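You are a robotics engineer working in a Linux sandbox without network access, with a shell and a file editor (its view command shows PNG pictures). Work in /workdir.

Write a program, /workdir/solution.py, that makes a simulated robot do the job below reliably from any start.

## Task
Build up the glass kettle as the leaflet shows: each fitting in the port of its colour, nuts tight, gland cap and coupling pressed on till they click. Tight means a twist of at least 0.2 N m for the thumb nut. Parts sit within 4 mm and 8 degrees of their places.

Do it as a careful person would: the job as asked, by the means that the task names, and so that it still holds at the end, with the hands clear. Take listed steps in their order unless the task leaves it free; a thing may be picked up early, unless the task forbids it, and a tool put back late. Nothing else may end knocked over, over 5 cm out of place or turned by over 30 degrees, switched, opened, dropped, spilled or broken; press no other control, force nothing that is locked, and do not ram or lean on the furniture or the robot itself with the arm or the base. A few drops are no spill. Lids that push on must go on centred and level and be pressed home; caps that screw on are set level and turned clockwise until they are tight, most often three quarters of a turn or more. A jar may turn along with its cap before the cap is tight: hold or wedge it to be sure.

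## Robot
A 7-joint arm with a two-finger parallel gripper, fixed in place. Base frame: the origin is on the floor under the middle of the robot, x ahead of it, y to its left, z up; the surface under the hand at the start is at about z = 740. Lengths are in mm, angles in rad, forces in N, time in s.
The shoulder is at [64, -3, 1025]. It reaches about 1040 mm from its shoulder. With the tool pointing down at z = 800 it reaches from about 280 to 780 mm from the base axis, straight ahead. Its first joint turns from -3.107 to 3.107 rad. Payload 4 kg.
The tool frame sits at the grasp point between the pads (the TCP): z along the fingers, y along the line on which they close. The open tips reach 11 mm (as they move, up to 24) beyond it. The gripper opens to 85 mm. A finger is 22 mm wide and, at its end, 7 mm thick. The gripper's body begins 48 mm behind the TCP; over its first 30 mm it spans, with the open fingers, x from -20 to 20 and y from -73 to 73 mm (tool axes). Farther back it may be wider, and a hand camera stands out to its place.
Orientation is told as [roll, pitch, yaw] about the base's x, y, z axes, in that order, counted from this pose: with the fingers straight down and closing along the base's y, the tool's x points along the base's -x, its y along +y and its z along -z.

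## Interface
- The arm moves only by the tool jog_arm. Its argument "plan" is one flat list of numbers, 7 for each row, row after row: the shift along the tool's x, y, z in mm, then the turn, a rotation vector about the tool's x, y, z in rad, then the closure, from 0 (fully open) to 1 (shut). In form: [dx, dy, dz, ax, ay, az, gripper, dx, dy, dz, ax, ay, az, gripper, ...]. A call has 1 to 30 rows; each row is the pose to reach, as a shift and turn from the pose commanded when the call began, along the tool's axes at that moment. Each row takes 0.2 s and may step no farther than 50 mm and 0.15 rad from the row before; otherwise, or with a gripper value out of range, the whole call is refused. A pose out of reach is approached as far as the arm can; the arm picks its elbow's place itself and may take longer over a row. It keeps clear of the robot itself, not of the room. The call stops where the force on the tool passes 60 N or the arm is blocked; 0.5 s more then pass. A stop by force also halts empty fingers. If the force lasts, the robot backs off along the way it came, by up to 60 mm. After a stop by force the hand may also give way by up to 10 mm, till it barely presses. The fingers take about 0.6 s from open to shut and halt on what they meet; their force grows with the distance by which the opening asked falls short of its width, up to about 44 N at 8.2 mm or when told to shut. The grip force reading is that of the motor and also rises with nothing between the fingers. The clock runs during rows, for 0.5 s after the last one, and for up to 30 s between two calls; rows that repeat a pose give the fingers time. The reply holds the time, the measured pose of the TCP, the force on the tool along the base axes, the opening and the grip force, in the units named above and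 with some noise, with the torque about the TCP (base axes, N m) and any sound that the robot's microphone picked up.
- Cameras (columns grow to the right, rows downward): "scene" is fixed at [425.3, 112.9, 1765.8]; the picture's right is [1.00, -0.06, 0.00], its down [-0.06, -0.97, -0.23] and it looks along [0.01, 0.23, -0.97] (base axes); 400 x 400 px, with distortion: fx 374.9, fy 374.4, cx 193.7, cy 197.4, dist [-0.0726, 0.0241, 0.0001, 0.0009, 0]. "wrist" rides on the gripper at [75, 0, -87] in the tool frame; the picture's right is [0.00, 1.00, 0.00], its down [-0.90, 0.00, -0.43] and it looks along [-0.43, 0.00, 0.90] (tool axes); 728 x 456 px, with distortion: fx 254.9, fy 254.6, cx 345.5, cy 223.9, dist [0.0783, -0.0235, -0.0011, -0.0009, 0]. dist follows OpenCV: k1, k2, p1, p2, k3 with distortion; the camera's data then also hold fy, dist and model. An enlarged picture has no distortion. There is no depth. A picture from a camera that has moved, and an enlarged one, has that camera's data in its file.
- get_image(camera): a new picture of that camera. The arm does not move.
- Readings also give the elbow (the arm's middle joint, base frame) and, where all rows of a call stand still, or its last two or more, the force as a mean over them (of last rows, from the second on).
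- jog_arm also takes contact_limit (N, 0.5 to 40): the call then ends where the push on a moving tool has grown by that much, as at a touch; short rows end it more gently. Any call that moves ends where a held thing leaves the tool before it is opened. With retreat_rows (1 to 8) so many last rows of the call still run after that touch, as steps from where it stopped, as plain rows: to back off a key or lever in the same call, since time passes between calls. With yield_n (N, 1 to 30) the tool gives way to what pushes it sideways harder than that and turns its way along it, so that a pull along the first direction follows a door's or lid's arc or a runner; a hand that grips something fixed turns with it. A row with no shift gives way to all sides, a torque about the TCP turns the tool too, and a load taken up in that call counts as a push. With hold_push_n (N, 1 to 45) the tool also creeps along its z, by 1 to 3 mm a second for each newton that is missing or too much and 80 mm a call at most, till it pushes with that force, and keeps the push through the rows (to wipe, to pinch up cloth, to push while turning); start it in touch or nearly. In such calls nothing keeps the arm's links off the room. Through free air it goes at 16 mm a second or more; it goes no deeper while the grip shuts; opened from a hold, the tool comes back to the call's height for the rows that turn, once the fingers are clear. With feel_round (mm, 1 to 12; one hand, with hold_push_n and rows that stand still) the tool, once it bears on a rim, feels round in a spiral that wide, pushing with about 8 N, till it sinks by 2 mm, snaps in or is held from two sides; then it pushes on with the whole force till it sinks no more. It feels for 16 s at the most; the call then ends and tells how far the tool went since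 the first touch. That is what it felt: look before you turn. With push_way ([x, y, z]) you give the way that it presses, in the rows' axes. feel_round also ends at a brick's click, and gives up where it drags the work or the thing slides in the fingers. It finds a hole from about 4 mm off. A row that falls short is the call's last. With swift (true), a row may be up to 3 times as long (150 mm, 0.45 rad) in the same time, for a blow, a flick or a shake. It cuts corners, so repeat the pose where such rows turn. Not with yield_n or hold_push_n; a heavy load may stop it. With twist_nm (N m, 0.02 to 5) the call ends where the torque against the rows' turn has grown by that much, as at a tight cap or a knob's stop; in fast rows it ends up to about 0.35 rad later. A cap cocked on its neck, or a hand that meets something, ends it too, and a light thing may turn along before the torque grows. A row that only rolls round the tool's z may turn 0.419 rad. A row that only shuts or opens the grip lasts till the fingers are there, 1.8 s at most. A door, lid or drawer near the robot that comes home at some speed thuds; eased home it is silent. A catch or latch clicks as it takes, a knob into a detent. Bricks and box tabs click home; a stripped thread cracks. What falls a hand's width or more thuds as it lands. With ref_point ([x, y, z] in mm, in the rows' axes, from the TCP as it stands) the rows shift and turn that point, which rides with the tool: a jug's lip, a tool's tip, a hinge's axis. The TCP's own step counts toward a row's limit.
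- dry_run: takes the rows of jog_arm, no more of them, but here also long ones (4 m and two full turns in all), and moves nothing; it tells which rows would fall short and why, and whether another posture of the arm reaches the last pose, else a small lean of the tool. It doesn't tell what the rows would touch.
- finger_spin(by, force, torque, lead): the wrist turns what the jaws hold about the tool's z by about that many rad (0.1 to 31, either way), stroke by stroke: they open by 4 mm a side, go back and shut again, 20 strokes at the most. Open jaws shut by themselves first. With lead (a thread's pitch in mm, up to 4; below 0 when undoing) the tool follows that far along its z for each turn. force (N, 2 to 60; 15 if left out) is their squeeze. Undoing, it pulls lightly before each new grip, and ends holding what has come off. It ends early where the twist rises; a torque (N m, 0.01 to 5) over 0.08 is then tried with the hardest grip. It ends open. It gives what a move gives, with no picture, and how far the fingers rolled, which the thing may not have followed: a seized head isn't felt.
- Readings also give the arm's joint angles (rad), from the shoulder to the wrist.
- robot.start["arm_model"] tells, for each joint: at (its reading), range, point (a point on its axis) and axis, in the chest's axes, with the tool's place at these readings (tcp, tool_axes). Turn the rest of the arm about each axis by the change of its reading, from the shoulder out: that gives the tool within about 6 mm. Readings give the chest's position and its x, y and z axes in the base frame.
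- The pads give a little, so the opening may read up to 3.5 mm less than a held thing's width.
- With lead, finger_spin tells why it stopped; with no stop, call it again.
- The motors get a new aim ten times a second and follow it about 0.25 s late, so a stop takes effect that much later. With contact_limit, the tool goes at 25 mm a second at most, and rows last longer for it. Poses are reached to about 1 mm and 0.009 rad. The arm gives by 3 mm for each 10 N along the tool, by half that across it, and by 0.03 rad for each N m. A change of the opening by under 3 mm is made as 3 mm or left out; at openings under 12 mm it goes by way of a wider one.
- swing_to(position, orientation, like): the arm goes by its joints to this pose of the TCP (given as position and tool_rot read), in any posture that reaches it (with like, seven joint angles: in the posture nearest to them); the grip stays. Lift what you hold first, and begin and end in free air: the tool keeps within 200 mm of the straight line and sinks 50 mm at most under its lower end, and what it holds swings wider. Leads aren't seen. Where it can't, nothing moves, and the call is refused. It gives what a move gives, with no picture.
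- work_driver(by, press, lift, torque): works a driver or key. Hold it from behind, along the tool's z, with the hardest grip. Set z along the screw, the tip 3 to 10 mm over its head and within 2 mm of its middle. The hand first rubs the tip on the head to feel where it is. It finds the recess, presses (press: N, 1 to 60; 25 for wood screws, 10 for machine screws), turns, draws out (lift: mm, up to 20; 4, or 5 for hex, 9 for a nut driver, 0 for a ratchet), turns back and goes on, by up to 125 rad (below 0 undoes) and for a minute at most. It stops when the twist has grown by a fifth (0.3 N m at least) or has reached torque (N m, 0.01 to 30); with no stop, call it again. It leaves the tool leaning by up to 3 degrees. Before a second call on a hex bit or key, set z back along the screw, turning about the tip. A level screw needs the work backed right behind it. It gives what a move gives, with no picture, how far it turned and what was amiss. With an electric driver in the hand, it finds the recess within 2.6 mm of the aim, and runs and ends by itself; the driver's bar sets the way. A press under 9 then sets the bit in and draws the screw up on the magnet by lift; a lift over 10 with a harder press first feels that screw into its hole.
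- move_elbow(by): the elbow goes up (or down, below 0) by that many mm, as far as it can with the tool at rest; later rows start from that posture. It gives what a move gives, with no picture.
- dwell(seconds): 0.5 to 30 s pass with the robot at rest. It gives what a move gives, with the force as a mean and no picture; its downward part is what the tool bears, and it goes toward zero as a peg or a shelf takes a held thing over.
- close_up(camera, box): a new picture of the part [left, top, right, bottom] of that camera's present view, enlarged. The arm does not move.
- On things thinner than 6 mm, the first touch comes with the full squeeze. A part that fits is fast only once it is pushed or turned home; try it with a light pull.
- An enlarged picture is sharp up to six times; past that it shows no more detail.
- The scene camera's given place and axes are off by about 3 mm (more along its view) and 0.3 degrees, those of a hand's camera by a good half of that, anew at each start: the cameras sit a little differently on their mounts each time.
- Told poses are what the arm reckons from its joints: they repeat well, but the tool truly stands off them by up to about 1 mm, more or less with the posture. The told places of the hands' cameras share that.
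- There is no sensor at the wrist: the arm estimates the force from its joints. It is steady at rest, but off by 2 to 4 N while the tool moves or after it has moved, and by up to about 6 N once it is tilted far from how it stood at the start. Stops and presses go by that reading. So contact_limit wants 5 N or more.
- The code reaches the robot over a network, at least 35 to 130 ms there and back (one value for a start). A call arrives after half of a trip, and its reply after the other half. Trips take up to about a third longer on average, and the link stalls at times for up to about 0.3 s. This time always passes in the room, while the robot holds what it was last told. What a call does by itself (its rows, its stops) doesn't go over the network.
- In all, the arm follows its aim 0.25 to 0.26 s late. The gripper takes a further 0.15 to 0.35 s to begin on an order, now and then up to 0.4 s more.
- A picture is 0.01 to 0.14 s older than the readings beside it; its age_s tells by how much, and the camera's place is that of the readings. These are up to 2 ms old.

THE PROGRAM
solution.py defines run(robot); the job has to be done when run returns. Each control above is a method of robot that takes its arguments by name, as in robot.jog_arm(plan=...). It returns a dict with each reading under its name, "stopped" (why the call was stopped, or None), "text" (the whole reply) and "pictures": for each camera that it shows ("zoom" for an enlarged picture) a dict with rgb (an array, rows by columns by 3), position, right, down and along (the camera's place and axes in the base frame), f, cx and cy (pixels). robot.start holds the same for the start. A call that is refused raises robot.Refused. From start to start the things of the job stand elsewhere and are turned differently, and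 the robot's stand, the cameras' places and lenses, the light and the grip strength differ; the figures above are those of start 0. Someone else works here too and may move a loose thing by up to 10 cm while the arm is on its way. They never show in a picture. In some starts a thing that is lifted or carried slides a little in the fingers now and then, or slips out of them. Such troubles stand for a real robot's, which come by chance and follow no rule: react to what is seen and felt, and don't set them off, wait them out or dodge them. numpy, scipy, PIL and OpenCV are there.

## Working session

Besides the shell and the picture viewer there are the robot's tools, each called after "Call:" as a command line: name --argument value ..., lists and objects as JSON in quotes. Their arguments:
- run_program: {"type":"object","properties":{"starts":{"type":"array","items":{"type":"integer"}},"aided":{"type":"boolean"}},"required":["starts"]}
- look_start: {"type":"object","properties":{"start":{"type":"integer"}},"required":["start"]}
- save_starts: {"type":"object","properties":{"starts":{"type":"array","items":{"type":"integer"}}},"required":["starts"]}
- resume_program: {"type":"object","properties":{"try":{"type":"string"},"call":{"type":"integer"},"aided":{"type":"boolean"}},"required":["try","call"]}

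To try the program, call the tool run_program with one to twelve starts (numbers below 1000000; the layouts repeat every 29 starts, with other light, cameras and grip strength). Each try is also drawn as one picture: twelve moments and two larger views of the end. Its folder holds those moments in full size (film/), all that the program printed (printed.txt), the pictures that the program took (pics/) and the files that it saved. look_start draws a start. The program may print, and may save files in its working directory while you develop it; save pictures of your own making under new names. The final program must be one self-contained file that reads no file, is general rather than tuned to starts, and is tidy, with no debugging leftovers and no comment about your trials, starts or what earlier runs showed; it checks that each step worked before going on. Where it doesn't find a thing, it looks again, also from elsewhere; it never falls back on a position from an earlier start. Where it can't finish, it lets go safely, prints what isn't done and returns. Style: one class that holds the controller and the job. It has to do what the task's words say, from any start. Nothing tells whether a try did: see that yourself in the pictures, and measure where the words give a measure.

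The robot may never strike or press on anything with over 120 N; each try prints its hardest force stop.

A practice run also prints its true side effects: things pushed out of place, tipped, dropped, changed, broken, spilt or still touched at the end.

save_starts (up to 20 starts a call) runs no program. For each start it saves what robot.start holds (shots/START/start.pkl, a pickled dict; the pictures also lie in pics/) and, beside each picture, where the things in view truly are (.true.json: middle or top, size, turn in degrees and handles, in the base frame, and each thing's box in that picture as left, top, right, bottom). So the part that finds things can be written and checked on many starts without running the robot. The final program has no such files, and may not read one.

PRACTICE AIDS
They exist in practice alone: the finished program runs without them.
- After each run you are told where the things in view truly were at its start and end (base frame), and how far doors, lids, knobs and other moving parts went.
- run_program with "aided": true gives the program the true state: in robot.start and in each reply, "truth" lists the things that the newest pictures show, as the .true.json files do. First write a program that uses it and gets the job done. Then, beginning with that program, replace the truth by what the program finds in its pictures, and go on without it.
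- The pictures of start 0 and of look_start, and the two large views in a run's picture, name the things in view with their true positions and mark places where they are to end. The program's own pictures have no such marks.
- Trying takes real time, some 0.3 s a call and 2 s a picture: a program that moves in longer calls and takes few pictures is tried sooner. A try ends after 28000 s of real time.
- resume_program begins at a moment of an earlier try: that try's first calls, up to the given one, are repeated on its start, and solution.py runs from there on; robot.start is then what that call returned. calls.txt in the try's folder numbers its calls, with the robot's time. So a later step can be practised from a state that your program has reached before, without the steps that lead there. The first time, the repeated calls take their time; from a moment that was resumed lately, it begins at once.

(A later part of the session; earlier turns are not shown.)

Call:
run_program --starts '[145,146,147,148,149,150,151,152]' --aided false

```text
start 145: the program ran to its end; ended at 1603 s after 944 calls; force stops 0; side effects: none; picture: runs/032_start145/film.png
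truly, at the start (base frame, mm): paddle stirrer middle [551.0, 563.0, 755.0], turned 75.0 degrees; seal ring middle [414.0, 166.0, 746.0], turned -135.0 degrees; head plate middle [232.0, 379.0, 762.0], turned 129.0 degrees; stirrer gland middle [234.0, 561.0, 817.0], turned -45.0 degrees; thermometer pocket middle [321.0, 484.0, 749.0], turned 158.0 degrees; stem thermometer middle [352.0, 291.0, 750.0], turned -25.0 degrees; dropping funnel middle [671.0, 237.0, 757.0], turned -165.0 degrees; funnel stopper middle [496.0, 98.0, 779.0], turned -45.0 degrees; coil condenser middle [595.0, 101.0, 803.0], turned -172.0 degrees; vacuum nozzle middle [581.0, 183.0, 788.0], turned -45.0 degrees; gland cap middle [376.0, 631.0, 747.0], turned -59.0 degrees; stirrer coupling middle [561.0, 363.0, 751.0], turned -20.0 degrees; thumb nut middle [538.0, 275.0, 748.0], turned 6.0 degrees; thumb nut middle [621.0, 389.0, 748.0], turned -8.0 degrees; thumb nut middle [404.0, 545.0, 748.0], turned 23.0 degrees; glass kettle middle [444.0, 409.0, 810.0], turned -45.0 degrees
truly, at the end (base frame, mm): head plate middle [452.0, 417.0, 874.0], turned -45.0 degrees; stirrer gland middle [444.0, 410.0, 897.0], turned 135.0 degrees; thermometer pocket middle [418.0, 382.0, 852.0], turned 79.0 degrees; stem thermometer middle [418.0, 381.0, 867.0], turned 78.0 degrees; dropping funnel middle [480.0, 400.0, 908.0], turned 126.0 degrees; funnel stopper middle [480.0, 400.0, 974.0], turned 173.0 degrees; coil condenser middle [436.0, 448.0, 919.0], turned 166.0 degrees; vacuum nozzle middle [435.0, 444.0, 992.0], turned -156.0 degrees; gland cap middle [444.0, 410.0, 919.0], turned 30.0 degrees; stirrer coupling middle [444.0, 410.0, 943.0], turned -96.0 degrees; thumb nut middle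 [462.0, 339.0, 871.0], turned -60.0 degrees; thumb nut middle [374.0, 427.0, 871.0], turned -18.0 degrees; thumb nut middle [494.0, 460.0, 871.0], turned -105.0 degrees; glass kettle middle [443.0, 409.0, 810.0], turned -45.0 degrees; leaflet middle [671.0, 636.0, 873.0], turned -45.0 degrees
Trying again: the funnel doesn't sit in its place.
Trying again: the funnel doesn't sit in its place.
The kettle is built up.

start 146: the program ran to its end; ended at 1355 s after 834 calls; force stops 0; side effects: none; picture: runs/032_start146/film.png
truly, at the start (base frame, mm): paddle stirrer middle [655.0, 7.0, 755.0], turned -118.0 degrees; seal ring middle [495.0, -265.0, 746.0], turned -90.0 degrees; head plate middle [502.0, 5.0, 762.0], turned 90.0 degrees; stirrer gland middle [612.0, 131.0, 817.0], turned -90.0 degrees; thermometer pocket middle [412.0, 102.0, 749.0], turned 16.0 degrees; stem thermometer middle [550.0, 131.0, 789.0], turned -90.0 degrees; dropping funnel middle [506.0, -427.0, 757.0], turned 90.0 degrees; funnel stopper middle [470.0, -381.0, 779.0], turned -90.0 degrees; coil condenser middle [683.0, -330.0, 803.0], turned 53.0 degrees; vacuum nozzle middle [590.0, -381.0, 788.0], turned -90.0 degrees; gland cap middle [735.0, 130.0, 747.0], turned -17.0 degrees; stirrer coupling middle [408.0, -145.0, 751.0], turned -176.0 degrees; thumb nut middle [512.0, -115.0, 748.0], turned 5.0 degrees; thumb nut middle [798.0, -283.0, 748.0], turned -95.0 degrees; thumb nut middle [693.0, 66.0, 748.0], turned -54.0 degrees; collar nut middle [590.0, 297.0, 753.0], turned -90.0 degrees
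truly, at the end (base frame, mm): head plate middle [664.0, -125.0, 874.0], turned -90.0 degrees; stirrer gland middle [653.0, -125.0, 897.0], turned -108.0 degrees; thermometer pocket middle [615.0, -126.0, 852.0], turned -98.0 degrees; stem thermometer middle [615.0, -126.0, 867.0], turned -121.0 degrees; dropping funnel middle [672.0, -158.0, 908.0], turned 120.0 degrees; funnel stopper middle [672.0, -158.0, 974.0], turned -142.0 degrees; coil condenser middle [674.0, -94.0, 919.0], turned 61.0 degrees; vacuum nozzle middle [671.0, -93.0, 992.0], turned -7.0 degrees; gland cap middle [653.0, -125.0, 919.0], turned -4.0 degrees; stirrer coupling middle [653.0, -125.0, 943.0], turned -5.0 degrees; thumb nut middle [617.0, -187.0, 871.0], turned -1.0 degrees; thumb nut middle [725.0, -125.0, 871.0], turned -115.0 degrees; thumb nut middle [617.0, -63.0, 871.0], turned 162.0 degrees; glass kettle middle [653.0, -125.0, 810.0], turned -90.0 degrees; leaflet middle [971.0, -135.0, 873.0], turned -89.0 degrees
The kettle is built up.

start 147: the program ran to its end; ended at 1689 s after 1051 calls; force stops 0; side effects: none; picture: runs/032_start147/film.png
truly, at the start (base frame, mm): paddle stirrer middle [670.0, 13.0, 762.0], turned -153.0 degrees; seal ring middle [320.0, -231.0, 746.0], turned -91.0 degrees; head plate middle [338.0, 59.0, 762.0], turned 94.0 degrees; stirrer gland middle [462.0, 181.0, 817.0], turned -90.0 degrees; thermometer pocket middle [369.0, -85.0, 749.0], turned -110.0 degrees; stem thermometer middle [461.0, 281.0, 785.0], turned -102.0 degrees; dropping funnel middle [532.0, -231.0, 756.0], turned 150.0 degrees; funnel stopper middle [320.0, -331.0, 779.0], turned -90.0 degrees; coil condenser middle [647.0, -184.0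, 803.0], turned -106.0 degrees; vacuum nozzle middle [440.0, -331.0, 788.0], turned -90.0 degrees; gland cap middle [570.0, 175.0, 747.0], turned -100.0 degrees; stirrer coupling middle [458.0, -215.0, 751.0], turned -20.0 degrees; thumb nut middle [475.0, 62.0, 748.0], turned -121.0 degrees; thumb nut middle [634.0, -213.0, 748.0], turned -104.0 degrees; thumb nut middle [680.0, -10.0, 748.0], turned -138.0 degrees; glass kettle middle [503.0, -75.0, 810.0], turned -90.0 degrees
truly, at the end (base frame, mm): head plate middle [515.0, -75.0, 874.0], turned -91.0 degrees; stirrer gland middle [504.0, -75.0, 897.0], turned -176.0 degrees; thermometer pocket middle [466.0, -74.0, 852.0], turned 154.0 degrees; stem thermometer middle [466.0, -74.0, 867.0], turned 100.0 degrees; dropping funnel middle [522.0, -108.0, 908.0], turned -174.0 degrees; funnel stopper middle [522.0, -108.0, 974.0], turned 40.0 degrees; coil condenser middle [524.0, -40.0, 919.0], turned 159.0 degrees; vacuum nozzle middle [523.0, -43.0, 992.0], turned -95.0 degrees; gland cap middle [504.0, -75.0, 919.0], turned -124.0 degrees; stirrer coupling middle [503.0, -75.0, 943.0], turned 76.0 degrees; thumb nut middle [575.0, -76.0, 871.0], turned -21.0 degrees; thumb nut middle [468.0, -12.0, 871.0], turned 71.0 degrees; thumb nut middle [466.0, -136.0, 871.0], turned -88.0 degrees; glass kettle middle [503.0, -75.0, 810.0], turned -91.0 degrees; leaflet middle [824.0, -75.0, 873.0], turned -90.0 degrees
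Trying again: the ring doesn't go in.
Trying again: the condenser slipped out of the fingers.
The kettle is built up.

start 148: the program ran to its end; ended at 659 s after 388 calls; force stops 0; side effects: none; picture: runs/032_start148/film.png
truly, at the start (base frame, mm): paddle stirrer middle [500.0, 443.0, 761.0], turned 2.0 degrees; seal ring middle [523.0, 76.0, 746.0], turned -38.0 degrees; head plate middle [352.0, 255.0, 762.0], turned 139.0 degrees; stirrer gland middle [340.0, 455.0, 817.0], turned -45.0 degrees; thermometer pocket middle [500.0, 172.0, 754.0], turned -157.0 degrees; stem thermometer middle [471.0, 547.0, 750.0], turned 84.0 degrees; dropping funnel middle [741.0, 307.0, 757.0], turned -178.0 degrees; funnel stopper middle [602.0, -8.0, 779.0], turned -45.0 degrees; coil condenser middle [764.0, 17.0, 803.0], turned 53.0 degrees; vacuum nozzle middle [687.0, 77.0, 788.0], turned -45.0 degrees; gland cap middle [670.0, 430.0, 747.0], turned -89.0 degrees; stirrer coupling middle [699.0, 383.0, 751.0], turned 76.0 degrees; thumb nut middle [633.0, 396.0, 748.0], turned 137.0 degrees; thumb nut middle [662.0, 247.0, 748.0], turned 107.0 degrees; thumb nut middle [449.0, 186.0, 748.0], turned -92.0 degrees; glass kettle middle [550.0, 303.0, 810.0], turned -45.0 degrees
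truly, at the end (base frame, mm): paddle stirrer middle [552.0, 301.0, 856.0], turned 92.0 degrees; seal ring middle [552.0, 301.0, 846.0], turned 126.0 degrees; head plate middle [560.0, 309.0, 874.0], turned -44.0 degrees; stirrer gland middle [340.0, 455.0, 817.0], turned -45.0 degrees; thermometer pocket middle [416.0, 477.0, 749.0], turned -121.0 degrees; stem thermometer middle [468.0, 549.0, 750.0], turned 45.0 degrees; dropping funnel middle [741.0, 307.0, 757.0], turned -178.0 degrees; funnel stopper middle [602.0, -8.0, 779.0], turned -45.0 degrees; coil condenser middle [764.0, 17.0, 803.0], turned 53.0 degrees; vacuum nozzle middle [687.0, 77.0, 788.0], turned -45.0 degrees; gland cap middle [670.0, 430.0, 747.0], turned -89.0 degrees; stirrer coupling middle [699.0, 383.0, 751.0], turned 76.0 degrees; thumb nut middle [633.0, 396.0, 748.0], turned 137.0 degrees; thumb nut middle [662.0, 247.0, 748.0], turned 107.0 degrees; thumb nut middle [603.0, 352.0, 878.0], turned 32.0 degrees; glass kettle middle [553.0, 301.0, 810.0], turned -45.0 degrees
Trying again: there is no way to take the nut 2.
Trying again: there is no way to take the nut 2.
Trying again: there is no way to take the nut 2.
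Trying again: there is no way to take the nut 2.
Trying again: there is no way to take the nut 2.
Stopped: the nut 2 can't be fitted. Not fitted: nut 2, nut 3, gland, cap, coupling, pocket, thermometer, funnel, stopper, condenser, nozzle.

start 149: the program ran to its end; ended at 1522 s after 949 calls; force stops 0; side effects: none; picture: runs/032_start149/film.png
truly, at the start (base frame, mm): paddle stirrer middle [647.0, 381.0, 755.0], turned -138.0 degrees; seal ring middle [527.0, 69.0, 746.0], turned -36.0 degrees; head plate middle [328.0, 252.0, 762.0], turned 55.0 degrees; stirrer gland middle [340.0, 455.0, 817.0], turned -45.0 degrees; thermometer pocket middle [421.0, 411.0, 749.0], turned 51.0 degrees; stem thermometer middle [494.0, 493.0, 750.0], turned -12.0 degrees; dropping funnel middle [798.0, 215.0, 757.0], turned 9.0 degrees; funnel stopper middle [602.0, -8.0, 779.0], turned -45.0 degrees; coil condenser middle [670.0, 289.0, 756.0], turned 30.0 degrees; vacuum nozzle middle [687.0, 77.0, 788.0], turned -45.0 degrees; gland cap middle [703.0, 281.0, 747.0], turned 137.0 degrees; stirrer coupling middle [395.0, 153.0, 751.0], turned -96.0 degrees; thumb nut middle [461.0, 217.0, 748.0], turned 124.0 degrees; thumb nut middle [647.0, 168.0, 748.0], turned -51.0 degrees; thumb nut middle [758.0, 70.0, 748.0], turned -120.0 degrees; collar nut middle [207.0, 556.0, 753.0], turned -45.0 degrees
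truly, at the end (base frame, mm): head plate middle [557.0, 310.0, 874.0], turned -46.0 degrees; stirrer gland middle [550.0, 302.0, 897.0], turned -165.0 degrees; thermometer pocket middle [523.0, 276.0, 852.0], turned 146.0 degrees; stem thermometer middle [524.0, 276.0, 867.0], turned -109.0 degrees; dropping funnel middle [586.0, 292.0, 908.0], turned 164.0 degrees; funnel stopper middle [586.0, 291.0, 974.0], turned -172.0 degrees; coil condenser middle [541.0, 334.0, 919.0], turned 3.0 degrees; vacuum nozzle middle [541.0, 337.0, 992.0], turned 157.0 degrees; gland cap middle [550.0, 302.0, 919.0], turned 54.0 degrees; stirrer coupling middle [549.0, 302.0, 943.0], turned 166.0 degrees; thumb nut middle [568.0, 233.0, 871.0], turned 120.0 degrees; thumb nut middle [600.0, 353.0, 871.0], turned -115.0 degrees; thumb nut middle [480.0, 321.0, 871.0], turned -148.0 degrees; glass kettle middle [549.0, 302.0, 810.0], turned -45.0 degrees; leaflet middle [739.0, 540.0, 873.0], turned -45.0 degrees
Trying again: the condenser isn't where it was.
Trying again: the cap isn't where it was.
The kettle is built up.

start 150: the program ran to its end; ended at 1393 s after 846 calls; force stops 0; side effects: none; picture: runs/032_start150/film.png
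truly, at the start (base frame, mm): paddle stirrer middle [516.0, 472.0, 755.0], turned -136.0 degrees; seal ring middle [499.0, 226.0, 746.0], turned 123.0 degrees; head plate middle [210.0, 359.0, 762.0], turned 135.0 degrees; stirrer gland middle [199.0, 525.0, 817.0], turned -45.0 degrees; thermometer pocket middle [378.0, 569.0, 749.0], turned 56.0 degrees; stem thermometer middle [346.0, 684.0, 750.0], turned -40.0 degrees; dropping funnel middle [314.0, 232.0, 757.0], turned -29.0 degrees; funnel stopper middle [460.0, 63.0, 779.0], turned -45.0 degrees; coil condenser middle [345.0, 90.0, 803.0], turned 139.0 degrees; vacuum nozzle middle [545.0, 148.0, 788.0], turned -45.0 degrees; gland cap middle [282.0, 522.0, 747.0], turned -83.0 degrees; stirrer coupling middle [407.0, 153.0, 751.0], turned 74.0 degrees; thumb nut middle [243.0, 478.0, 748.0], turned 138.0 degrees; thumb nut middle [622.0, 265.0, 748.0], turned -175.0 degrees; thumb nut middle [606.0, 323.0, 748.0], turned -72.0 degrees
truly, at the end (base frame, mm): head plate middle [416.0, 381.0, 874.0], turned -45.0 degrees; stirrer gland middle [408.0, 374.0, 897.0], turned -75.0 degrees; thermometer pocket middle [381.0, 348.0, 852.0], turned 104.0 degrees; stem thermometer middle [382.0, 348.0, 867.0], turned 145.0 degrees; dropping funnel middle [443.0, 364.0, 908.0], turned -151.0 degrees; funnel stopper middle [444.0, 364.0, 974.0], turned 68.0 degrees; coil condenser middle [400.0, 407.0, 919.0], turned 12.0 degrees; vacuum nozzle middle [399.0, 410.0, 992.0], turned 37.0 degrees; gland cap middle [408.0, 374.0, 919.0], turned 157.0 degrees; stirrer coupling middle [408.0, 374.0, 943.0], turned -113.0 degrees; thumb nut middle [426.0, 304.0, 871.0], turned -108.0 degrees; thumb nut middle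 [459.0, 425.0, 871.0], turned -129.0 degrees; thumb nut middle [338.0, 393.0, 871.0], turned -49.0 degrees; glass kettle middle [408.0, 374.0, 810.0], turned -45.0 degrees; leaflet middle [642.0, 582.0, 873.0], turned -45.0 degrees
The kettle is built up.

start 151: the program ran to its end; ended at 1086 s after 894 calls; force stops 0; side effects: none; picture: runs/032_start151/film.png
truly, at the start (base frame, mm): paddle stirrer middle [524.0, 496.0, 755.0], turned -138.0 degrees; seal ring middle [457.0, 104.0, 746.0], turned -98.0 degrees; head plate middle [292.0, 317.0, 762.0], turned 133.0 degrees; stirrer gland middle [305.0, 490.0, 817.0], turned -45.0 degrees; thermometer pocket middle [385.0, 522.0, 749.0], turned -25.0 degrees; stem thermometer middle [426.0, 621.0, 750.0], turned -3.0 degrees; dropping funnel middle [642.0, 237.0, 757.0], turned 130.0 degrees; funnel stopper middle [566.0, 28.0, 779.0], turned -45.0 degrees; coil condenser middle [439.0, 247.0, 754.0], turned -163.0 degrees; vacuum nozzle middle [651.0, 112.0, 788.0], turned -45.0 degrees; gland cap middle [409.0, 256.0, 747.0], turned 10.0 degrees; stirrer coupling middle [393.0, 402.0, 751.0], turned -45.0 degrees; thumb nut middle [782.0, 145.0, 748.0], turned 95.0 degrees; thumb nut middle [746.0, 255.0, 748.0], turned 9.0 degrees; thumb nut middle [717.0, 338.0, 748.0], turned -46.0 degrees; glass kettle middle [515.0, 338.0, 810.0], turned -45.0 degrees
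truly, at the end (base frame, mm): seal ring middle [516.0, 338.0, 846.0], turned -98.0 degrees; head plate middle [522.0, 346.0, 902.0], turned -47.0 degrees; stirrer gland middle [305.0, 490.0, 817.0], turned -45.0 degrees; thermometer pocket middle [385.0, 522.0, 749.0], turned -25.0 degrees; stem thermometer middle [426.0, 621.0, 750.0], turned -3.0 degrees; dropping funnel middle [642.0, 237.0, 757.0], turned 130.0 degrees; funnel stopper middle [566.0, 28.0, 779.0], turned -45.0 degrees; coil condenser middle [439.0, 247.0, 754.0], turned -163.0 degrees; vacuum nozzle middle [651.0, 112.0, 788.0], turned -45.0 degrees; gland cap middle [409.0, 256.0, 747.0], turned 10.0 degrees; stirrer coupling middle [393.0, 402.0, 751.0], turned -45.0 degrees; thumb nut middle [782.0, 145.0, 748.0], turned 95.0 degrees; thumb nut middle [746.0, 255.0, 748.0], turned 9.0 degrees; thumb nut middle [717.0, 338.0, 748.0], turned -46.0 degrees; glass kettle middle [515.0, 338.0, 810.0], turned -45.0 degrees; green plug middle [760.0, 42.0, 747.0], turned -32.0 degrees
Trying again: the ring slipped out of the fingers.
Trying again: the plate slipped out of the fingers.
Trying again: the plate isn't to be found.
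Trying again: the plate isn't to be found.
Trying again: the plate isn't to be found.
Trying again: the plate isn't to be found.
Trying again: the plate isn't to be found.
Trying again: the plate isn't to be found.

start 152: the program ran to its end; ended at 1426 s after 907 calls; force stops 0; side effects: none; picture: runs/032_start152/film.png
truly, at the start (base frame, mm): paddle stirrer middle [420.0, 423.0, 755.0], turned -111.0 degrees; seal ring middle [490.0, 46.0, 746.0], turned 29.0 degrees; head plate middle [323.0, 189.0, 762.0], turned 141.0 degrees; stirrer gland middle [305.0, 419.0, 817.0], turned -45.0 degrees; thermometer pocket middle [209.0, 223.0, 749.0], turned -125.0 degrees; stem thermometer middle [158.0, 319.0, 750.0], turned -12.0 degrees; dropping funnel middle [718.0, 211.0, 757.0], turned -111.0 degrees; funnel stopper middle [566.0, -43.0, 779.0], turned -45.0 degrees; coil condenser middle [495.0, -34.0, 803.0], turned -111.0 degrees; vacuum nozzle middle [651.0, 42.0, 788.0], turned -45.0 degrees; gland cap middle [349.0, 381.0, 747.0], turned -128.0 degrees; stirrer coupling middle [388.0, 340.0, 751.0], turned 65.0 degrees; thumb nut middle [577.0, 398.0, 748.0], turned -156.0 degrees; thumb nut middle [642.0, -38.0, 748.0], turned -120.0 degrees; thumb nut middle [656.0, 313.0, 748.0], turned -150.0 degrees; yellow plug middle [632.0, -156.0, 747.0], turned -47.0 degrees
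truly, at the end (base frame, mm): head plate middle [522.0, 275.0, 874.0], turned -47.0 degrees; stirrer gland middle [514.0, 267.0, 897.0], turned -102.0 degrees; thermometer pocket middle [487.0, 241.0, 852.0], turned 160.0 degrees; stem thermometer middle [487.0, 242.0, 867.0], turned -177.0 degrees; dropping funnel middle [550.0, 257.0, 909.0], turned 179.0 degrees; funnel stopper middle [550.0, 257.0, 974.0], turned 7.0 degrees; coil condenser middle [503.0, 306.0, 919.0], turned -134.0 degrees; vacuum nozzle middle [506.0, 304.0, 992.0], turned 7.0 degrees; gland cap middle [514.0, 267.0, 919.0], turned 174.0 degrees; stirrer coupling middle [514.0, 267.0, 943.0], turned -122.0 degrees; thumb nut middle [446.0, 288.0, 870.0], turned 69.0 degrees; thumb nut middle [531.0, 197.0, 871.0], turned 107.0 degrees; thumb nut middle [567.0, 316.0, 871.0], turned -51.0 degrees; glass kettle middle [515.0, 267.0, 810.0], turned -47.0 degrees; leaflet middle [726.0, 498.0, 873.0], turned -43.0 degrees
Trying again: the fingers missed the stirrer.
The kettle is built up.
```

```bash
cd /workdir && cat L S C B; ls runs/032_start148 | head -50; grep -n -v "^  #" runs/032_start148/log.txt | cut -c1-260 | tail -90
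```

```text
#!/bin/bash
# L RUN [grep-args]: condensed log
grep -v " pic " runs/$1*/log.txt | sed -E 's/np\.(float64|int64)\(([^)]*)\)/\2/g; s/array//g; s/ r[0-9]+ / /; s/jog_a/j/; s/, /,/g' | cut -c1-${W:-210}
#!/bin/bash
# S RUN [from-regex [to-regex]]: events only
W=${W:-170} ./L $1 | sed -n "/${2:-SURVEY}/,/${3:-ENDX}/p" | grep -E "SNAP|PLAN|MEAS|HELD|INSERT|CHECK|SCREW|PRESS|!!|Trace|END|SURVEY|KETTLE|state|JUDGE|LYING|stopped in.*(force|block|left|short)|heard" | sed -E 's/ +/ /g'
#!/bin/bash
# C RUN FROM TO: compact calls between call numbers
./L $1 2>/dev/null >/dev/null; grep -v " pic " runs/$1*/log.txt | awk -v a=$2 -v b=$3 '/^  #/{n=substr($1,2)+0} n>=a&&n<=b' | sed -E "s/'push_way': \[[^]]*\],? ?//; s/\{'contact_limit': 7.0\}/CL/; s/'hold_push_n'/push/; s/ r[0-9]+ / /; s/jog_a/j/; s/, /,/g; s/\] \[[-0-9.,]*\] f/] f/; s/ tz [-0-9.]+//; s/ q3 [-0-9.]+//; s/stopped in row//; s/ +/ /g" | cut -c1-${W:-170}
#!/bin/bash
# B RUN [n lines] [which]: lines before each setback
grep -v " pic " runs/$1*/log.txt | sed -E "s/np\.(float64|int64)\(([^)]*)\)/\2/g; s/'push_way': \[[^]]*\],? ?//; s/\{'contact_limit': 7.0\}/CL/; s/'hold_push_n'/push/; s/ r[0-9]+ / /; s/jog_a/j/; s/, /,/g; s/\] \[[-0-9.,]*\] f/] f/; s/ tz [-0-9.]+//; s/ q3 [-0-9.]+//; s/stopped in row//; s/ +/ /g; s/ rel \[[^]]*\]//; s/ cpu [0-9.]+//; s/tiltabs/ta/; s/support/sup/" | grep -B${2:-8} -m${3:-9} "!! Try" | cut -c1-${W:-150}
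calls.txt
film
film.png
fit109_pocket.pkl
fit127_ring.pkl
fit137_ring.pkl
fit139_kettle.pkl
fit152_ring.pkl
fit160_stirrer.pkl
fit173_kettle.pkl
fit181_stirrer.pkl
fit195_shaft.pkl
fit201_plate.pkl
fit211_plate.pkl
fit213_kettle.pkl
fit226_plate.pkl
fit226_shaft.pkl
fit232_nut.pkl
fit242_nut.pkl
fit244_stud.pkl
fit255_nut.pkl
judged.pkl
log.txt
pics
printed.txt
solution.py
state_101_survey.pkl
state_152_ring.pkl
state_195_stirrer.pkl
state_226_plate.pkl
state_255_nut1.pkl
tour.pkl
v004.pkl
v006.pkl
v008.pkl
v013.pkl
v015.pkl
v020.pkl
v022.pkl
v028.pkl
v029.pkl
v034.pkl
v035.pkl
v040.pkl
v041.pkl
v048.pkl
v049.pkl
v056.pkl
v057.pkl
v062.pkl
509:PLAN nut 2 None cpu 0.0 leeway 9
510:PLAN nut 2 None cpu 3.6 leeway 9
511:PLAN nut 2 None cpu 3.4 leeway 9
512:PLAN nut 2 None cpu 3.6 leeway 12
513:PLAN nut 2 None cpu 3.6 leeway 12
514:PLAN nut 2 None cpu 3.7 leeway 12
515:PLAN nut 2 None cpu 3.8 leeway 12
516:PLAN nut 2 None cpu 0.0 leeway 12
517:PLAN nut 2 None cpu 3.6 leeway 12
518:PLAN nut 2 None cpu 3.5 leeway 12
519:PLAN nut 2 None cpu 3.3 leeway 15
520:PLAN nut 2 None cpu 3.3 leeway 15
521:PLAN nut 2 None cpu 3.5 leeway 15
522:PLAN nut 2 None cpu 3.7 leeway 15
523:PLAN nut 2 None cpu 0.0 leeway 15
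524:PLAN nut 2 None cpu 3.5 leeway 15
525:PLAN nut 2 None cpu 3.5 leeway 15
526:PLAN nut 2 None cpu 3.7 leeway 18
527:PLAN nut 2 None cpu 3.9 leeway 18
528:PLAN nut 2 None cpu 3.7 leeway 18
529:PLAN nut 2 None cpu 3.7 leeway 18
530:PLAN nut 2 None cpu 0.0 leeway 18
531:PLAN nut 2 None cpu 3.5 leeway 18
532:PLAN nut 2 None cpu 3.6 leeway 18
533:!! Trying again: there is no way to take the nut 2.
560:IDENT cpu 11 {'coupling': ([697, 383, 751], 0), 'stopper': ([600, -8, 780], 0), 'nozzle': ([685, 77, 789], 0), 'funnel': ([739, 307, 757], 87), 'nut 3': ([660, 247, 749], 0), 'condenser': ([760, 19, 803], 0), 'cap': ([668, 430, 748], 0), 'gland': ([338, 45
561:PLAN nut 2 None cpu 1.2 
562:PLAN nut 2 None cpu 3.6 leeway 3
563:PLAN nut 2 None cpu 3.6 leeway 6
564:PLAN nut 2 None cpu 3.7 leeway 6
565:PLAN nut 2 None cpu 3.5 leeway 6
566:PLAN nut 2 None cpu 3.7 leeway 6
567:PLAN nut 2 None cpu 0.0 leeway 6
568:PLAN nut 2 None cpu 3.7 leeway 6
569:PLAN nut 2 None cpu 3.5 leeway 6
570:PLAN nut 2 None cpu 3.8 leeway 9
571:PLAN nut 2 None cpu 3.8 leeway 9
572:PLAN nut 2 None cpu 3.7 leeway 9
573:PLAN nut 2 None cpu 3.7 leeway 9
574:PLAN nut 2 None cpu 0.0 leeway 9
575:PLAN nut 2 None cpu 3.6 leeway 9
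576:PLAN nut 2 None cpu 3.5 leeway 9
577:PLAN nut 2 None cpu 3.8 leeway 12
578:PLAN nut 2 None cpu 3.6 leeway 12
579:PLAN nut 2 None cpu 3.8 leeway 12
580:PLAN nut 2 None cpu 3.7 leeway 12
581:PLAN nut 2 None cpu 0.0 leeway 12
582:PLAN nut 2 None cpu 3.4 leeway 12
583:PLAN nut 2 None cpu 3.6 leeway 12
584:PLAN nut 2 None cpu 3.8 leeway 15
585:PLAN nut 2 None cpu 3.8 leeway 15
586:PLAN nut 2 None cpu 3.8 leeway 15
587:PLAN nut 2 None cpu 3.5 leeway 15
588:PLAN nut 2 None cpu 0.0 leeway 15
589:PLAN nut 2 None cpu 3.3 leeway 15
590:PLAN nut 2 None cpu 3.3 leeway 15
591:PLAN nut 2 None cpu 3.7 leeway 18
592:PLAN nut 2 None cpu 3.8 leeway 18
593:PLAN nut 2 None cpu 3.8 leeway 18
594:PLAN nut 2 None cpu 3.7 leeway 18
595:PLAN nut 2 None cpu 0.0 leeway 18
596:PLAN nut 2 None cpu 3.6 leeway 18
597:PLAN nut 2 None cpu 3.6 leeway 18
598:!! Trying again: there is no way to take the nut 2.
625:IDENT cpu 12 {'coupling': ([697, 383, 751], 0), 'stopper': ([600, -8, 780], 0), 'nozzle': ([685, 77, 789], 0), 'funnel': ([739, 307, 757], 87), 'nut 3': ([660, 247, 749], 0), 'condenser': ([760, 19, 803], 0), 'cap': ([668, 430, 748], 0), 'gland': ([338, 45
626:PLAN nut 2 None cpu 1.1 
627:PLAN nut 2 None cpu 3.3 leeway 3
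628:PLAN nut 2 None cpu 3.5 leeway 6
629:PLAN nut 2 None cpu 3.7 leeway 6
630:PLAN nut 2 None cpu 3.7 leeway 6
631:PLAN nut 2 None cpu 3.8 leeway 6
632:PLAN nut 2 None cpu 0.0 leeway 6
633:PLAN nut 2 None cpu 3.5 leeway 6
634:PLAN nut 2 None cpu 3.6 leeway 6
635:PLAN nut 2 None cpu 3.7 leeway 9
636:PLAN nut 2 None cpu 3.8 leeway 9
637:PLAN nut 2 None cpu 3.7 leeway 9
638:PLAN nut 2 None cpu 3.8 leeway 9
639:PLAN nut 2 None cpu 0.0 leeway 9
640:PLAN nut 2 None cpu 3.6 leeway 9
641:PLAN nut 2 None cpu 3.7 leeway 9
642:PLAN nut 2 None cpu 3.7 leeway 12
643:PLAN nut 2 None cpu 3.4 leeway 12
644:PLAN nut 2 None cpu 3.3 leeway 12
645:PLAN nut 2 None cpu 3.4 leeway 12
646:PLAN nut 2 None cpu 0.0 leeway 12
647:PLAN nut 2 None cpu 3.6 leeway 12
648:PLAN nut 2 None cpu 3.5 leeway 12
649:!! Stopped: the nut 2 can't be fitted. Not fitted: nut 2, nut 3, gland, cap, coupling, pocket, thermometer, funnel, stopper, condenser, nozzle.
653:END clock 658.8 cpu 902.29131747 mem 481
```

View /workdir/runs/032_start148/film.png

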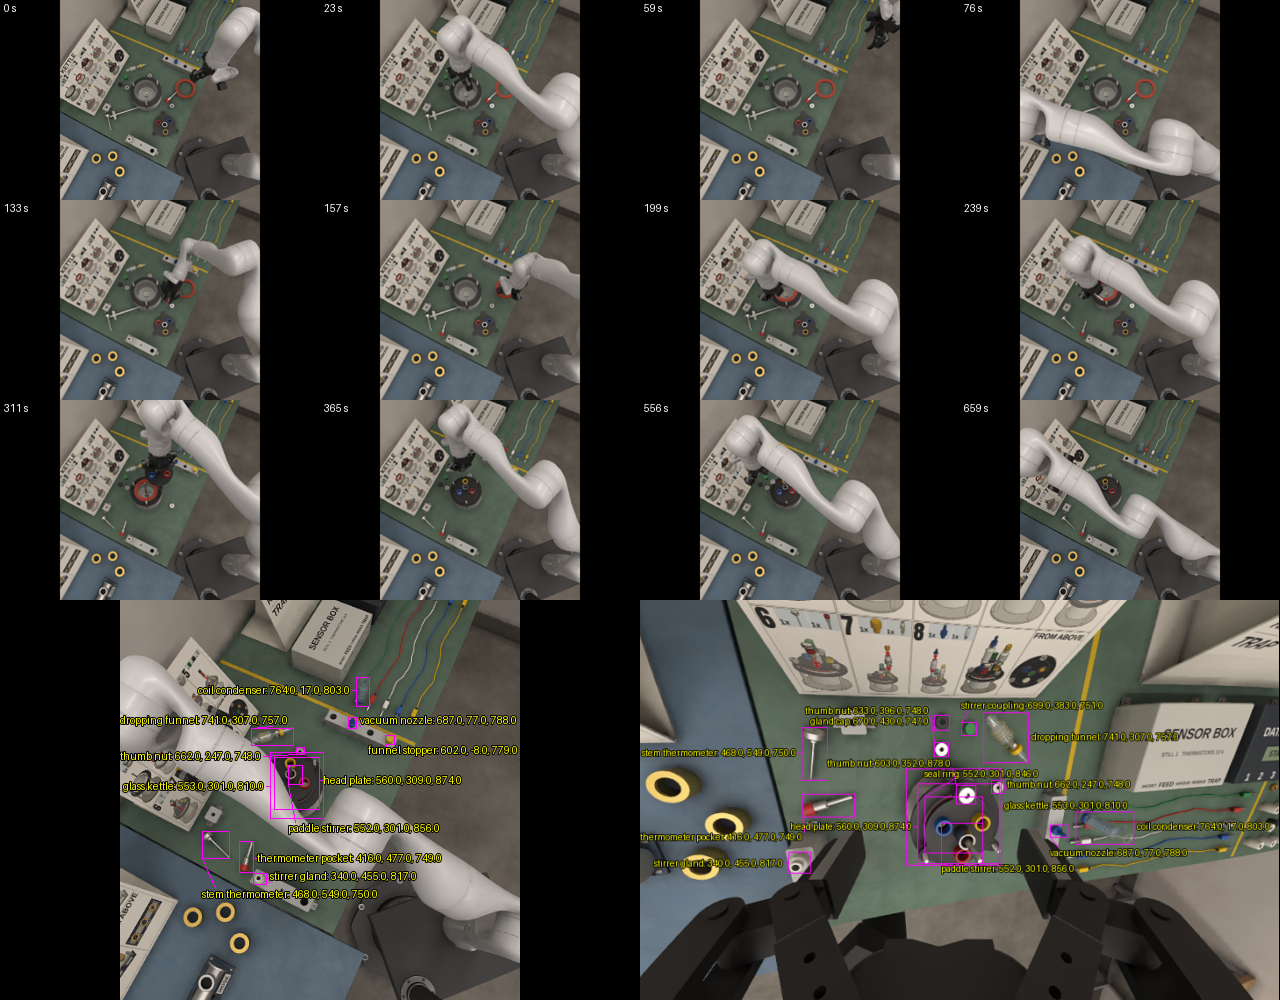

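```bash
cd /workdir && cat dev/t25.py; cat dev/dbg.py; grep -v "^  #" runs/032_start148/log.txt | cut -c1-400 | head -60
```

```text
# why no plan: STARTNO NAME ...
exec(open('/workdir/dev/t23.py').read().split("if __name__")[0])
def why(k,name):
    shape,pose,points=shape_of(name),k.loose[name],k.obstacles(name)
    print(name,'at',middle_of(shape,pose),'tilt',np.degrees(tilt_of(pose)),'dist from base',np.linalg.norm((middle_of(shape,pose)-k.base)[:2]))
    start = np.arctan2(pose[1][2, 1], pose[1][2, 0]) if abs(pose[1][2, 2]) < 0.95 else 0.0
    ch=[(g,compose(rolled(pose,r),g['tool'])) for g in grips_of(shape) for r in start+np.arange(24)*np.pi/12]
    ch=[(g,t) for g,t in ch if t[1][2,2]<-.3 and height_of(t,hand_boxes(g['width']))>1.5]
    aw=k.awkwardness([t for g,t in ch],60); ok=[c for c,a in zip(ch,aw) if np.isfinite(a)]
    ok=ok[::max(1,len(ok)//300)]
    h=[k.hindrance(t,g['width'],points)[0] for g,t in ok]
    parts=np.vstack([placed(p,surface_of(s)) for s,p in k.parts(name)])
    h2=[k.hindrance(t,g['width'],parts)[0] for g,t in ok]
    print(' choices',len(ch),'reach',np.isfinite(aw).sum(),'of',len(ok),'room',np.isfinite(h).sum(),'room w/o scenery',np.isfinite(h2).sum(), sorted(set(round(np.degrees(g['lean'])) for (g,t),x in zip(ok,h) if np.isfinite(x))))
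def topview(k,name,half=130):
    c=middle_of(shape_of(name),k.loose[name]); S=2; im=np.zeros((2*half*S,2*half*S,3),np.uint8)
    def put(P,col):
        for p in P[np.argsort(P[:,2])]:
            u=((p[0]-c[0]+half)*S,(half-(p[1]-c[1]))*S); h=p[2]-TABLE_Z
            if 0<=u[0]<im.shape[1] and 0<=u[1]<im.shape[0]: cv2.circle(im,(int(u[0]),int(u[1])),2,col(h),-1)
    put(k.scenery,lambda h:tuple(int(x) for x in cv2.applyColorMap(np.uint8([[min(255,h*2.5)]]),cv2.COLORMAP_JET)[0,0]))
    for s,p in k.parts(name): put(placed(p,surface_of(s)),lambda h:(150,150,150))
    put(placed(k.loose[name],surface_of(shape_of(name))),lambda h:(255,255,255))
    b=unit((k.base-c)[:2]); cv2.line(im,(half*S,half*S),(int((half+b[0]*200)*S),int((half-b[1]*200)*S)),(0,255,0),1)
    return im
if __name__=='__main__':
    ims=[]
    for a in sys.argv[1:]:
        s,name=a.split(':'); name=name.replace('_',' '); k=state(f'*_start{s}/state_*survey.pkl')
        for n in list(JOB)[:list(JOB).index(name)]: k.loose.pop(n,None); k.fitted[n]=k.seat_of(n)
        why(k,name); im=topview(k,name)
        K,close,wide,base=tour(int(s)); c=middle_of(shape_of(name),k.loose[name]); v=views_of(c,close,K,1)[0]
        g=grid_round(c,np.eye(3),130,130,.5); ph=rectify(v,u8(v),g,10)[:520,:520,::-1]
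        ph=cv2.resize(ph,(520,520))[::-1]
        ims.append(np.vstack([im,ph]))
    cv2.imwrite('/workdir/pics/m.png',cv2.resize(np.hstack(ims),None,fx=.7,fy=.7,interpolation=cv2.INTER_AREA))
import sys,glob,pickle,time
sys.path.insert(0,'/workdir')
exec(''.join(open(f).read() for f in sorted(glob.glob('/workdir/dev/[a-e]_*.py'))))
from zm import zm
from truth import truth,bench
def draw(view,items,pts=True):
    im=u8(view).copy()
    for shape,pose in items:
        e=edges_of(shape,pose,view)
        if e is None: continue
        px=edge_pixels(e,pose,view)[0]; off,m,sc=nearest_edges(e,pose,view,0.7)
        for u,ok in zip(px,(m>0.3)&(np.abs(off)<0.45+.7*sc)):
            cv2.circle(im,tuple((u*16).astype(int)),12,(0,255,255) if ok else (255,0,255),-1,cv2.LINE_AA,4)
    return im
def load(f): return pickle.load(open(f,'rb'))
np.set_printoptions(suppress=True,linewidth=200,precision=3)
def lv(f):
    v=load(f); v['rgb']=cv2.imdecode(v.pop('jpg'),1); v.setdefault('gains',np.ones(3,np.float32)); v['name']=f.split('/')[-1][:-4]; return v
def judged(run):
    J=[]
    with open(run+'/judged.pkl','rb') as f:
        while True:
            try: J.append(pickle.load(f))
            except EOFError: return J
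def lvs(pat): return [lv(f) for f in sorted(glob.glob('/workdir/'+pat))]
def u8(v): return np.clip(v['rgb']*v['gains'],0,255).astype(np.uint8)
NAMES={'paddle stirrer':'stirrer','seal ring':'ring','head plate':'plate','stirrer gland':'gland','thermometer pocket':'pocket','stem thermometer':'thermometer','dropping funnel':'funnel','funnel stopper':'stopper','coil condenser':'condenser','vacuum nozzle':'nozzle','gland cap':'cap','stirrer coupling':'coupling','thumb nut':'nut','glass kettle':'kettle'}
def crop(v,shape,pose,im=None,size=360,pad=12):
    im=draw(v,[(shape,pose)]) if im is None else im
    F=SHAPES[shape]; r=(np.hypot(F[:,0],F[:,1])+F[:,[2,4]].max(1)).max()
    px,d=project(v,placed(pose,[[0,0,0],[0,0,length_of(shape)]])); h=np.abs(px[0]-px[1]).max()/2+(r+pad)*v['f']/d.min(); c=px.mean(0)
    k=size/2/h; return cv2.warpAffine(im,np.array([[k,0,size/2-k*c[0]],[0,k,size/2-k*c[1]]]),(size,size),flags=cv2.INTER_CUBIC)
def survey_data(s,run='010'):
    K=load(f'/workdir/runs/{run}_start{s}/kettle.pkl'); vs=lvs(f'runs/{run}_start{s}/v*_survey.pkl'); ks=lvs(f'runs/{run}_start{s}/v*_kettle.pkl')
    o,yaw,R,z=bench(s); mount=np.zeros(6)
    for v in ks: remount(v,mount)
    pose,sup=fit('kettle',(np.r_[o,740],turn(UP*np.radians(yaw))),ks[:3],[5,5,.02,.003,.003,.03],reach=5,mount=mount)
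    for v in vs+ks: remount(v,mount)
    return pose,vs,ks
def tour(s):
    run=glob.glob(f'/workdir/runs/*_start{s}/tour.pkl')[-1][:-9]; K,mount,ns,base=load(run+'/tour.pkl')
    close=[lv(f'{run}/v{n:03d}.pkl') for n in ns]; wide=[lv(f'{run}/v{n+1:03d}.pkl') for n in ns]
    for v,n in zip(close,ns): v['n']=n
    return K,close,wide,base
KETTLE [548.55 302.82 740.  ] [ -0.11   0.13 -44.98] [ 1.4   1.66 -3.27  2.93 -0.9  -1.3 ]
IDENT cpu 62 {'plate': ([357, 263, 763], 0), 'ring': ([521, 76, 747], 0), 'coupling': ([697, 383, 751], 0), 'stopper': ([600, -8, 780], 0), 'nozzle': ([685, 77, 789], 0), 'funnel': ([739, 307, 757], 87), 'pocket': ([499, 172, 755], 94), 'stirrer': ([498, 443, 763], 94), 'nut 1': ([447, 186, 749], 0), 'nut 2': ([631, 396, 748], 0), 'nut 3': ([660, 247, 749], 0), 'condenser': ([760, 19, 803], 0), 'c
SURVEY cpu 70 19363 502
== state 101 survey
LYING ON ring ['pocket']
PLAN pocket cost 4.73 on [  5.02 -18.18  68.7 ] lean 135 pickz -0.73 open 32 rel 38 short 0 cpu 1.4 
MEASURE 109 pocket d [ 0.15  0.34 -0.81] tilt 0.5 rel [  96.12 -141.8    17.6 ] tiltabs 94.6 support 0.64 
JUDGE pocket [105, 107, 109] [499. 173. 754.] tilt 95 merit 0.81
PLAN ring cost 1.19 on [-52.     0.    27.95] lean 0 pickz -1.00 open 38 rel 38 short 0 cpu 0.3 
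MEASURE 127 ring d [ 0.56  0.22 -1.08] tilt 0.6 rel [ 141.15 -179.4    -0.32] tiltabs 0.3 support 0.90 
JUDGE ring [125, 127] [522.  76. 746.] tilt 0 merit 1.10
HELD 137 ring [-0.27 -0.39 -0.19] [-0.06 -0.29 -0.02] support 0.80 cpu 0.1  was 
MEASURE 139 kettle d [ 0.26  0.11 -0.14] tilt 0.1 rel [ 0.11  0.26 -0.14] tiltabs 0.1 support 0.72 
INSERT ring True [0.08 0.33 0.37]
MEASURE 152 ring d [-0.62 -0.13 -0.25] tilt 0.2 rel [-0.34 -0.53 99.75] tiltabs 0.4 support 0.96 
CHECK ring -0.25
== state 152 ring
PLAN stirrer cost 3.67 on [ -9.64  10.83 122.5 ] lean 90 pickz -0.76 open 32 rel 24 short 0 cpu 10.2 
MEASURE 160 stirrer d [-1.62 -0.54  5.11] tilt 4.8 rel [-201.28  122.42   34.78] tiltabs 98.8 support 0.66 
JUDGE stirrer [156, 158, 160] [499. 443. 761.] tilt 99 merit 0.98
MEASURE 173 kettle d [ 2.18 -1.62  0.06] tilt 0.1 rel [2.68 0.4  0.07] tiltabs 0.2 support 0.60 
HELD 181 stirrer [ 2.18  0.54 -1.13] [-0.   -7.49  0.01] support 0.61 cpu 4.2  was 
INSERT stirrer True [ 0.09 -0.09 -1.01]
MEASURE 195 shaft d [-0.46 -0.61  1.  ] tilt 0.0 rel [  0.1   -0.76 192.  ] tiltabs 0.2 support 0.63 
CHECK stirrer 1.0
== state 195 stirrer
PLAN plate cost 0.97 on [ 0.    0.   53.48] lean 0 pickz -1.00 open 49 rel 49 short 0 cpu 0.9 
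MEASURE 201 plate d [ 0.38  0.55 -1.01] tilt 0.1 rel [-110.78 -162.81   -0.89] tiltabs 0.1 support 0.76 
JUDGE plate [199, 201] [358. 263. 762.] tilt 0 merit 1.11
HELD 211 plate [-1.43  0.2  -0.8 ] [ 0.23 -0.3   0.01] support 0.61 cpu 0.2  was 
MEASURE 213 kettle d [-0.06 -0.04  0.04] tilt 0.0 rel [-0.01 -0.07  0.04] tiltabs 0.2 support 0.57 
INSERT plate True [-0.24  0.18  0.07]
MEASURE 226 plate d [-0.79 -0.   -0.51] tilt 0.1 rel [ -0.56  -0.55 111.48] tiltabs 0.2 support 0.61 
MEASURE 226 shaft d [-0.45 -1.14  0.01] tilt 0.0 rel [  0.48  -1.13 191.01] tiltabs 0.2 support 0.53 
CHECK plate -0.51
== state 226 plate
PLAN nut 1 cost 0.76 on [ 0.    0.   27.57] lean 0 pickz -1.00 open 47 rel 47 short 0 cpu 0.4 
MEASURE 232 nut 1 d [ 0.28  0.98 -1.2 ] tilt 0.0 rel [   6.1  -153.87   -0.78] tiltabs 0.0 support 0.90 
JUDGE nut 1 [230, 232] [448. 187. 748.] tilt 0 merit 1.23
HELD 242 nut 1 [-0.59  0.11 -0.4 ] [0. 0. 0.] support 0.79 cpu 0.1  was 
MEASURE 244 stud d [ 0.35 -0.3   0.02] tilt 0.0 rel [  0.46  72.03 122.02] tiltabs 0.2 support 0.86 
INSERT nut 1 True [ 0.51 -0.31  4.89]
MEASURE 255 nut 1 d [ 0.21 -0.47  0.12] tilt 0.0 rel [  0.47  71.79 129.62] tiltabs 0.2 support 0.90 
CHECK nut 1 0.12
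== state 255 nut 1
PLAN nut 2 None cpu 1.1 
PLAN nut 2 None cpu 3.6 leeway 3
PLAN nut 2 None cpu 3.6 leeway 6
PLAN nut 2 None cpu 3.7 leeway 6
PLAN nut 2 None cpu 3.6 leeway 6
PLAN nut 2 None cpu 3.5 leeway 6
PLAN nut 2 None cpu 0.0 leeway 6
PLAN nut 2 None cpu 3.4 leeway 6
PLAN nut 2 None cpu 3.4 leeway 6
PLAN nut 2 None cpu 3.6 leeway 9
PLAN nut 2 None cpu 3.6 leeway 9
PLAN nut 2 None cpu 3.6 leeway 9
PLAN nut 2 None cpu 3.5 leeway 9
PLAN nut 2 None cpu 0.0 leeway 9
PLAN nut 2 None cpu 3.4 leeway 9
```

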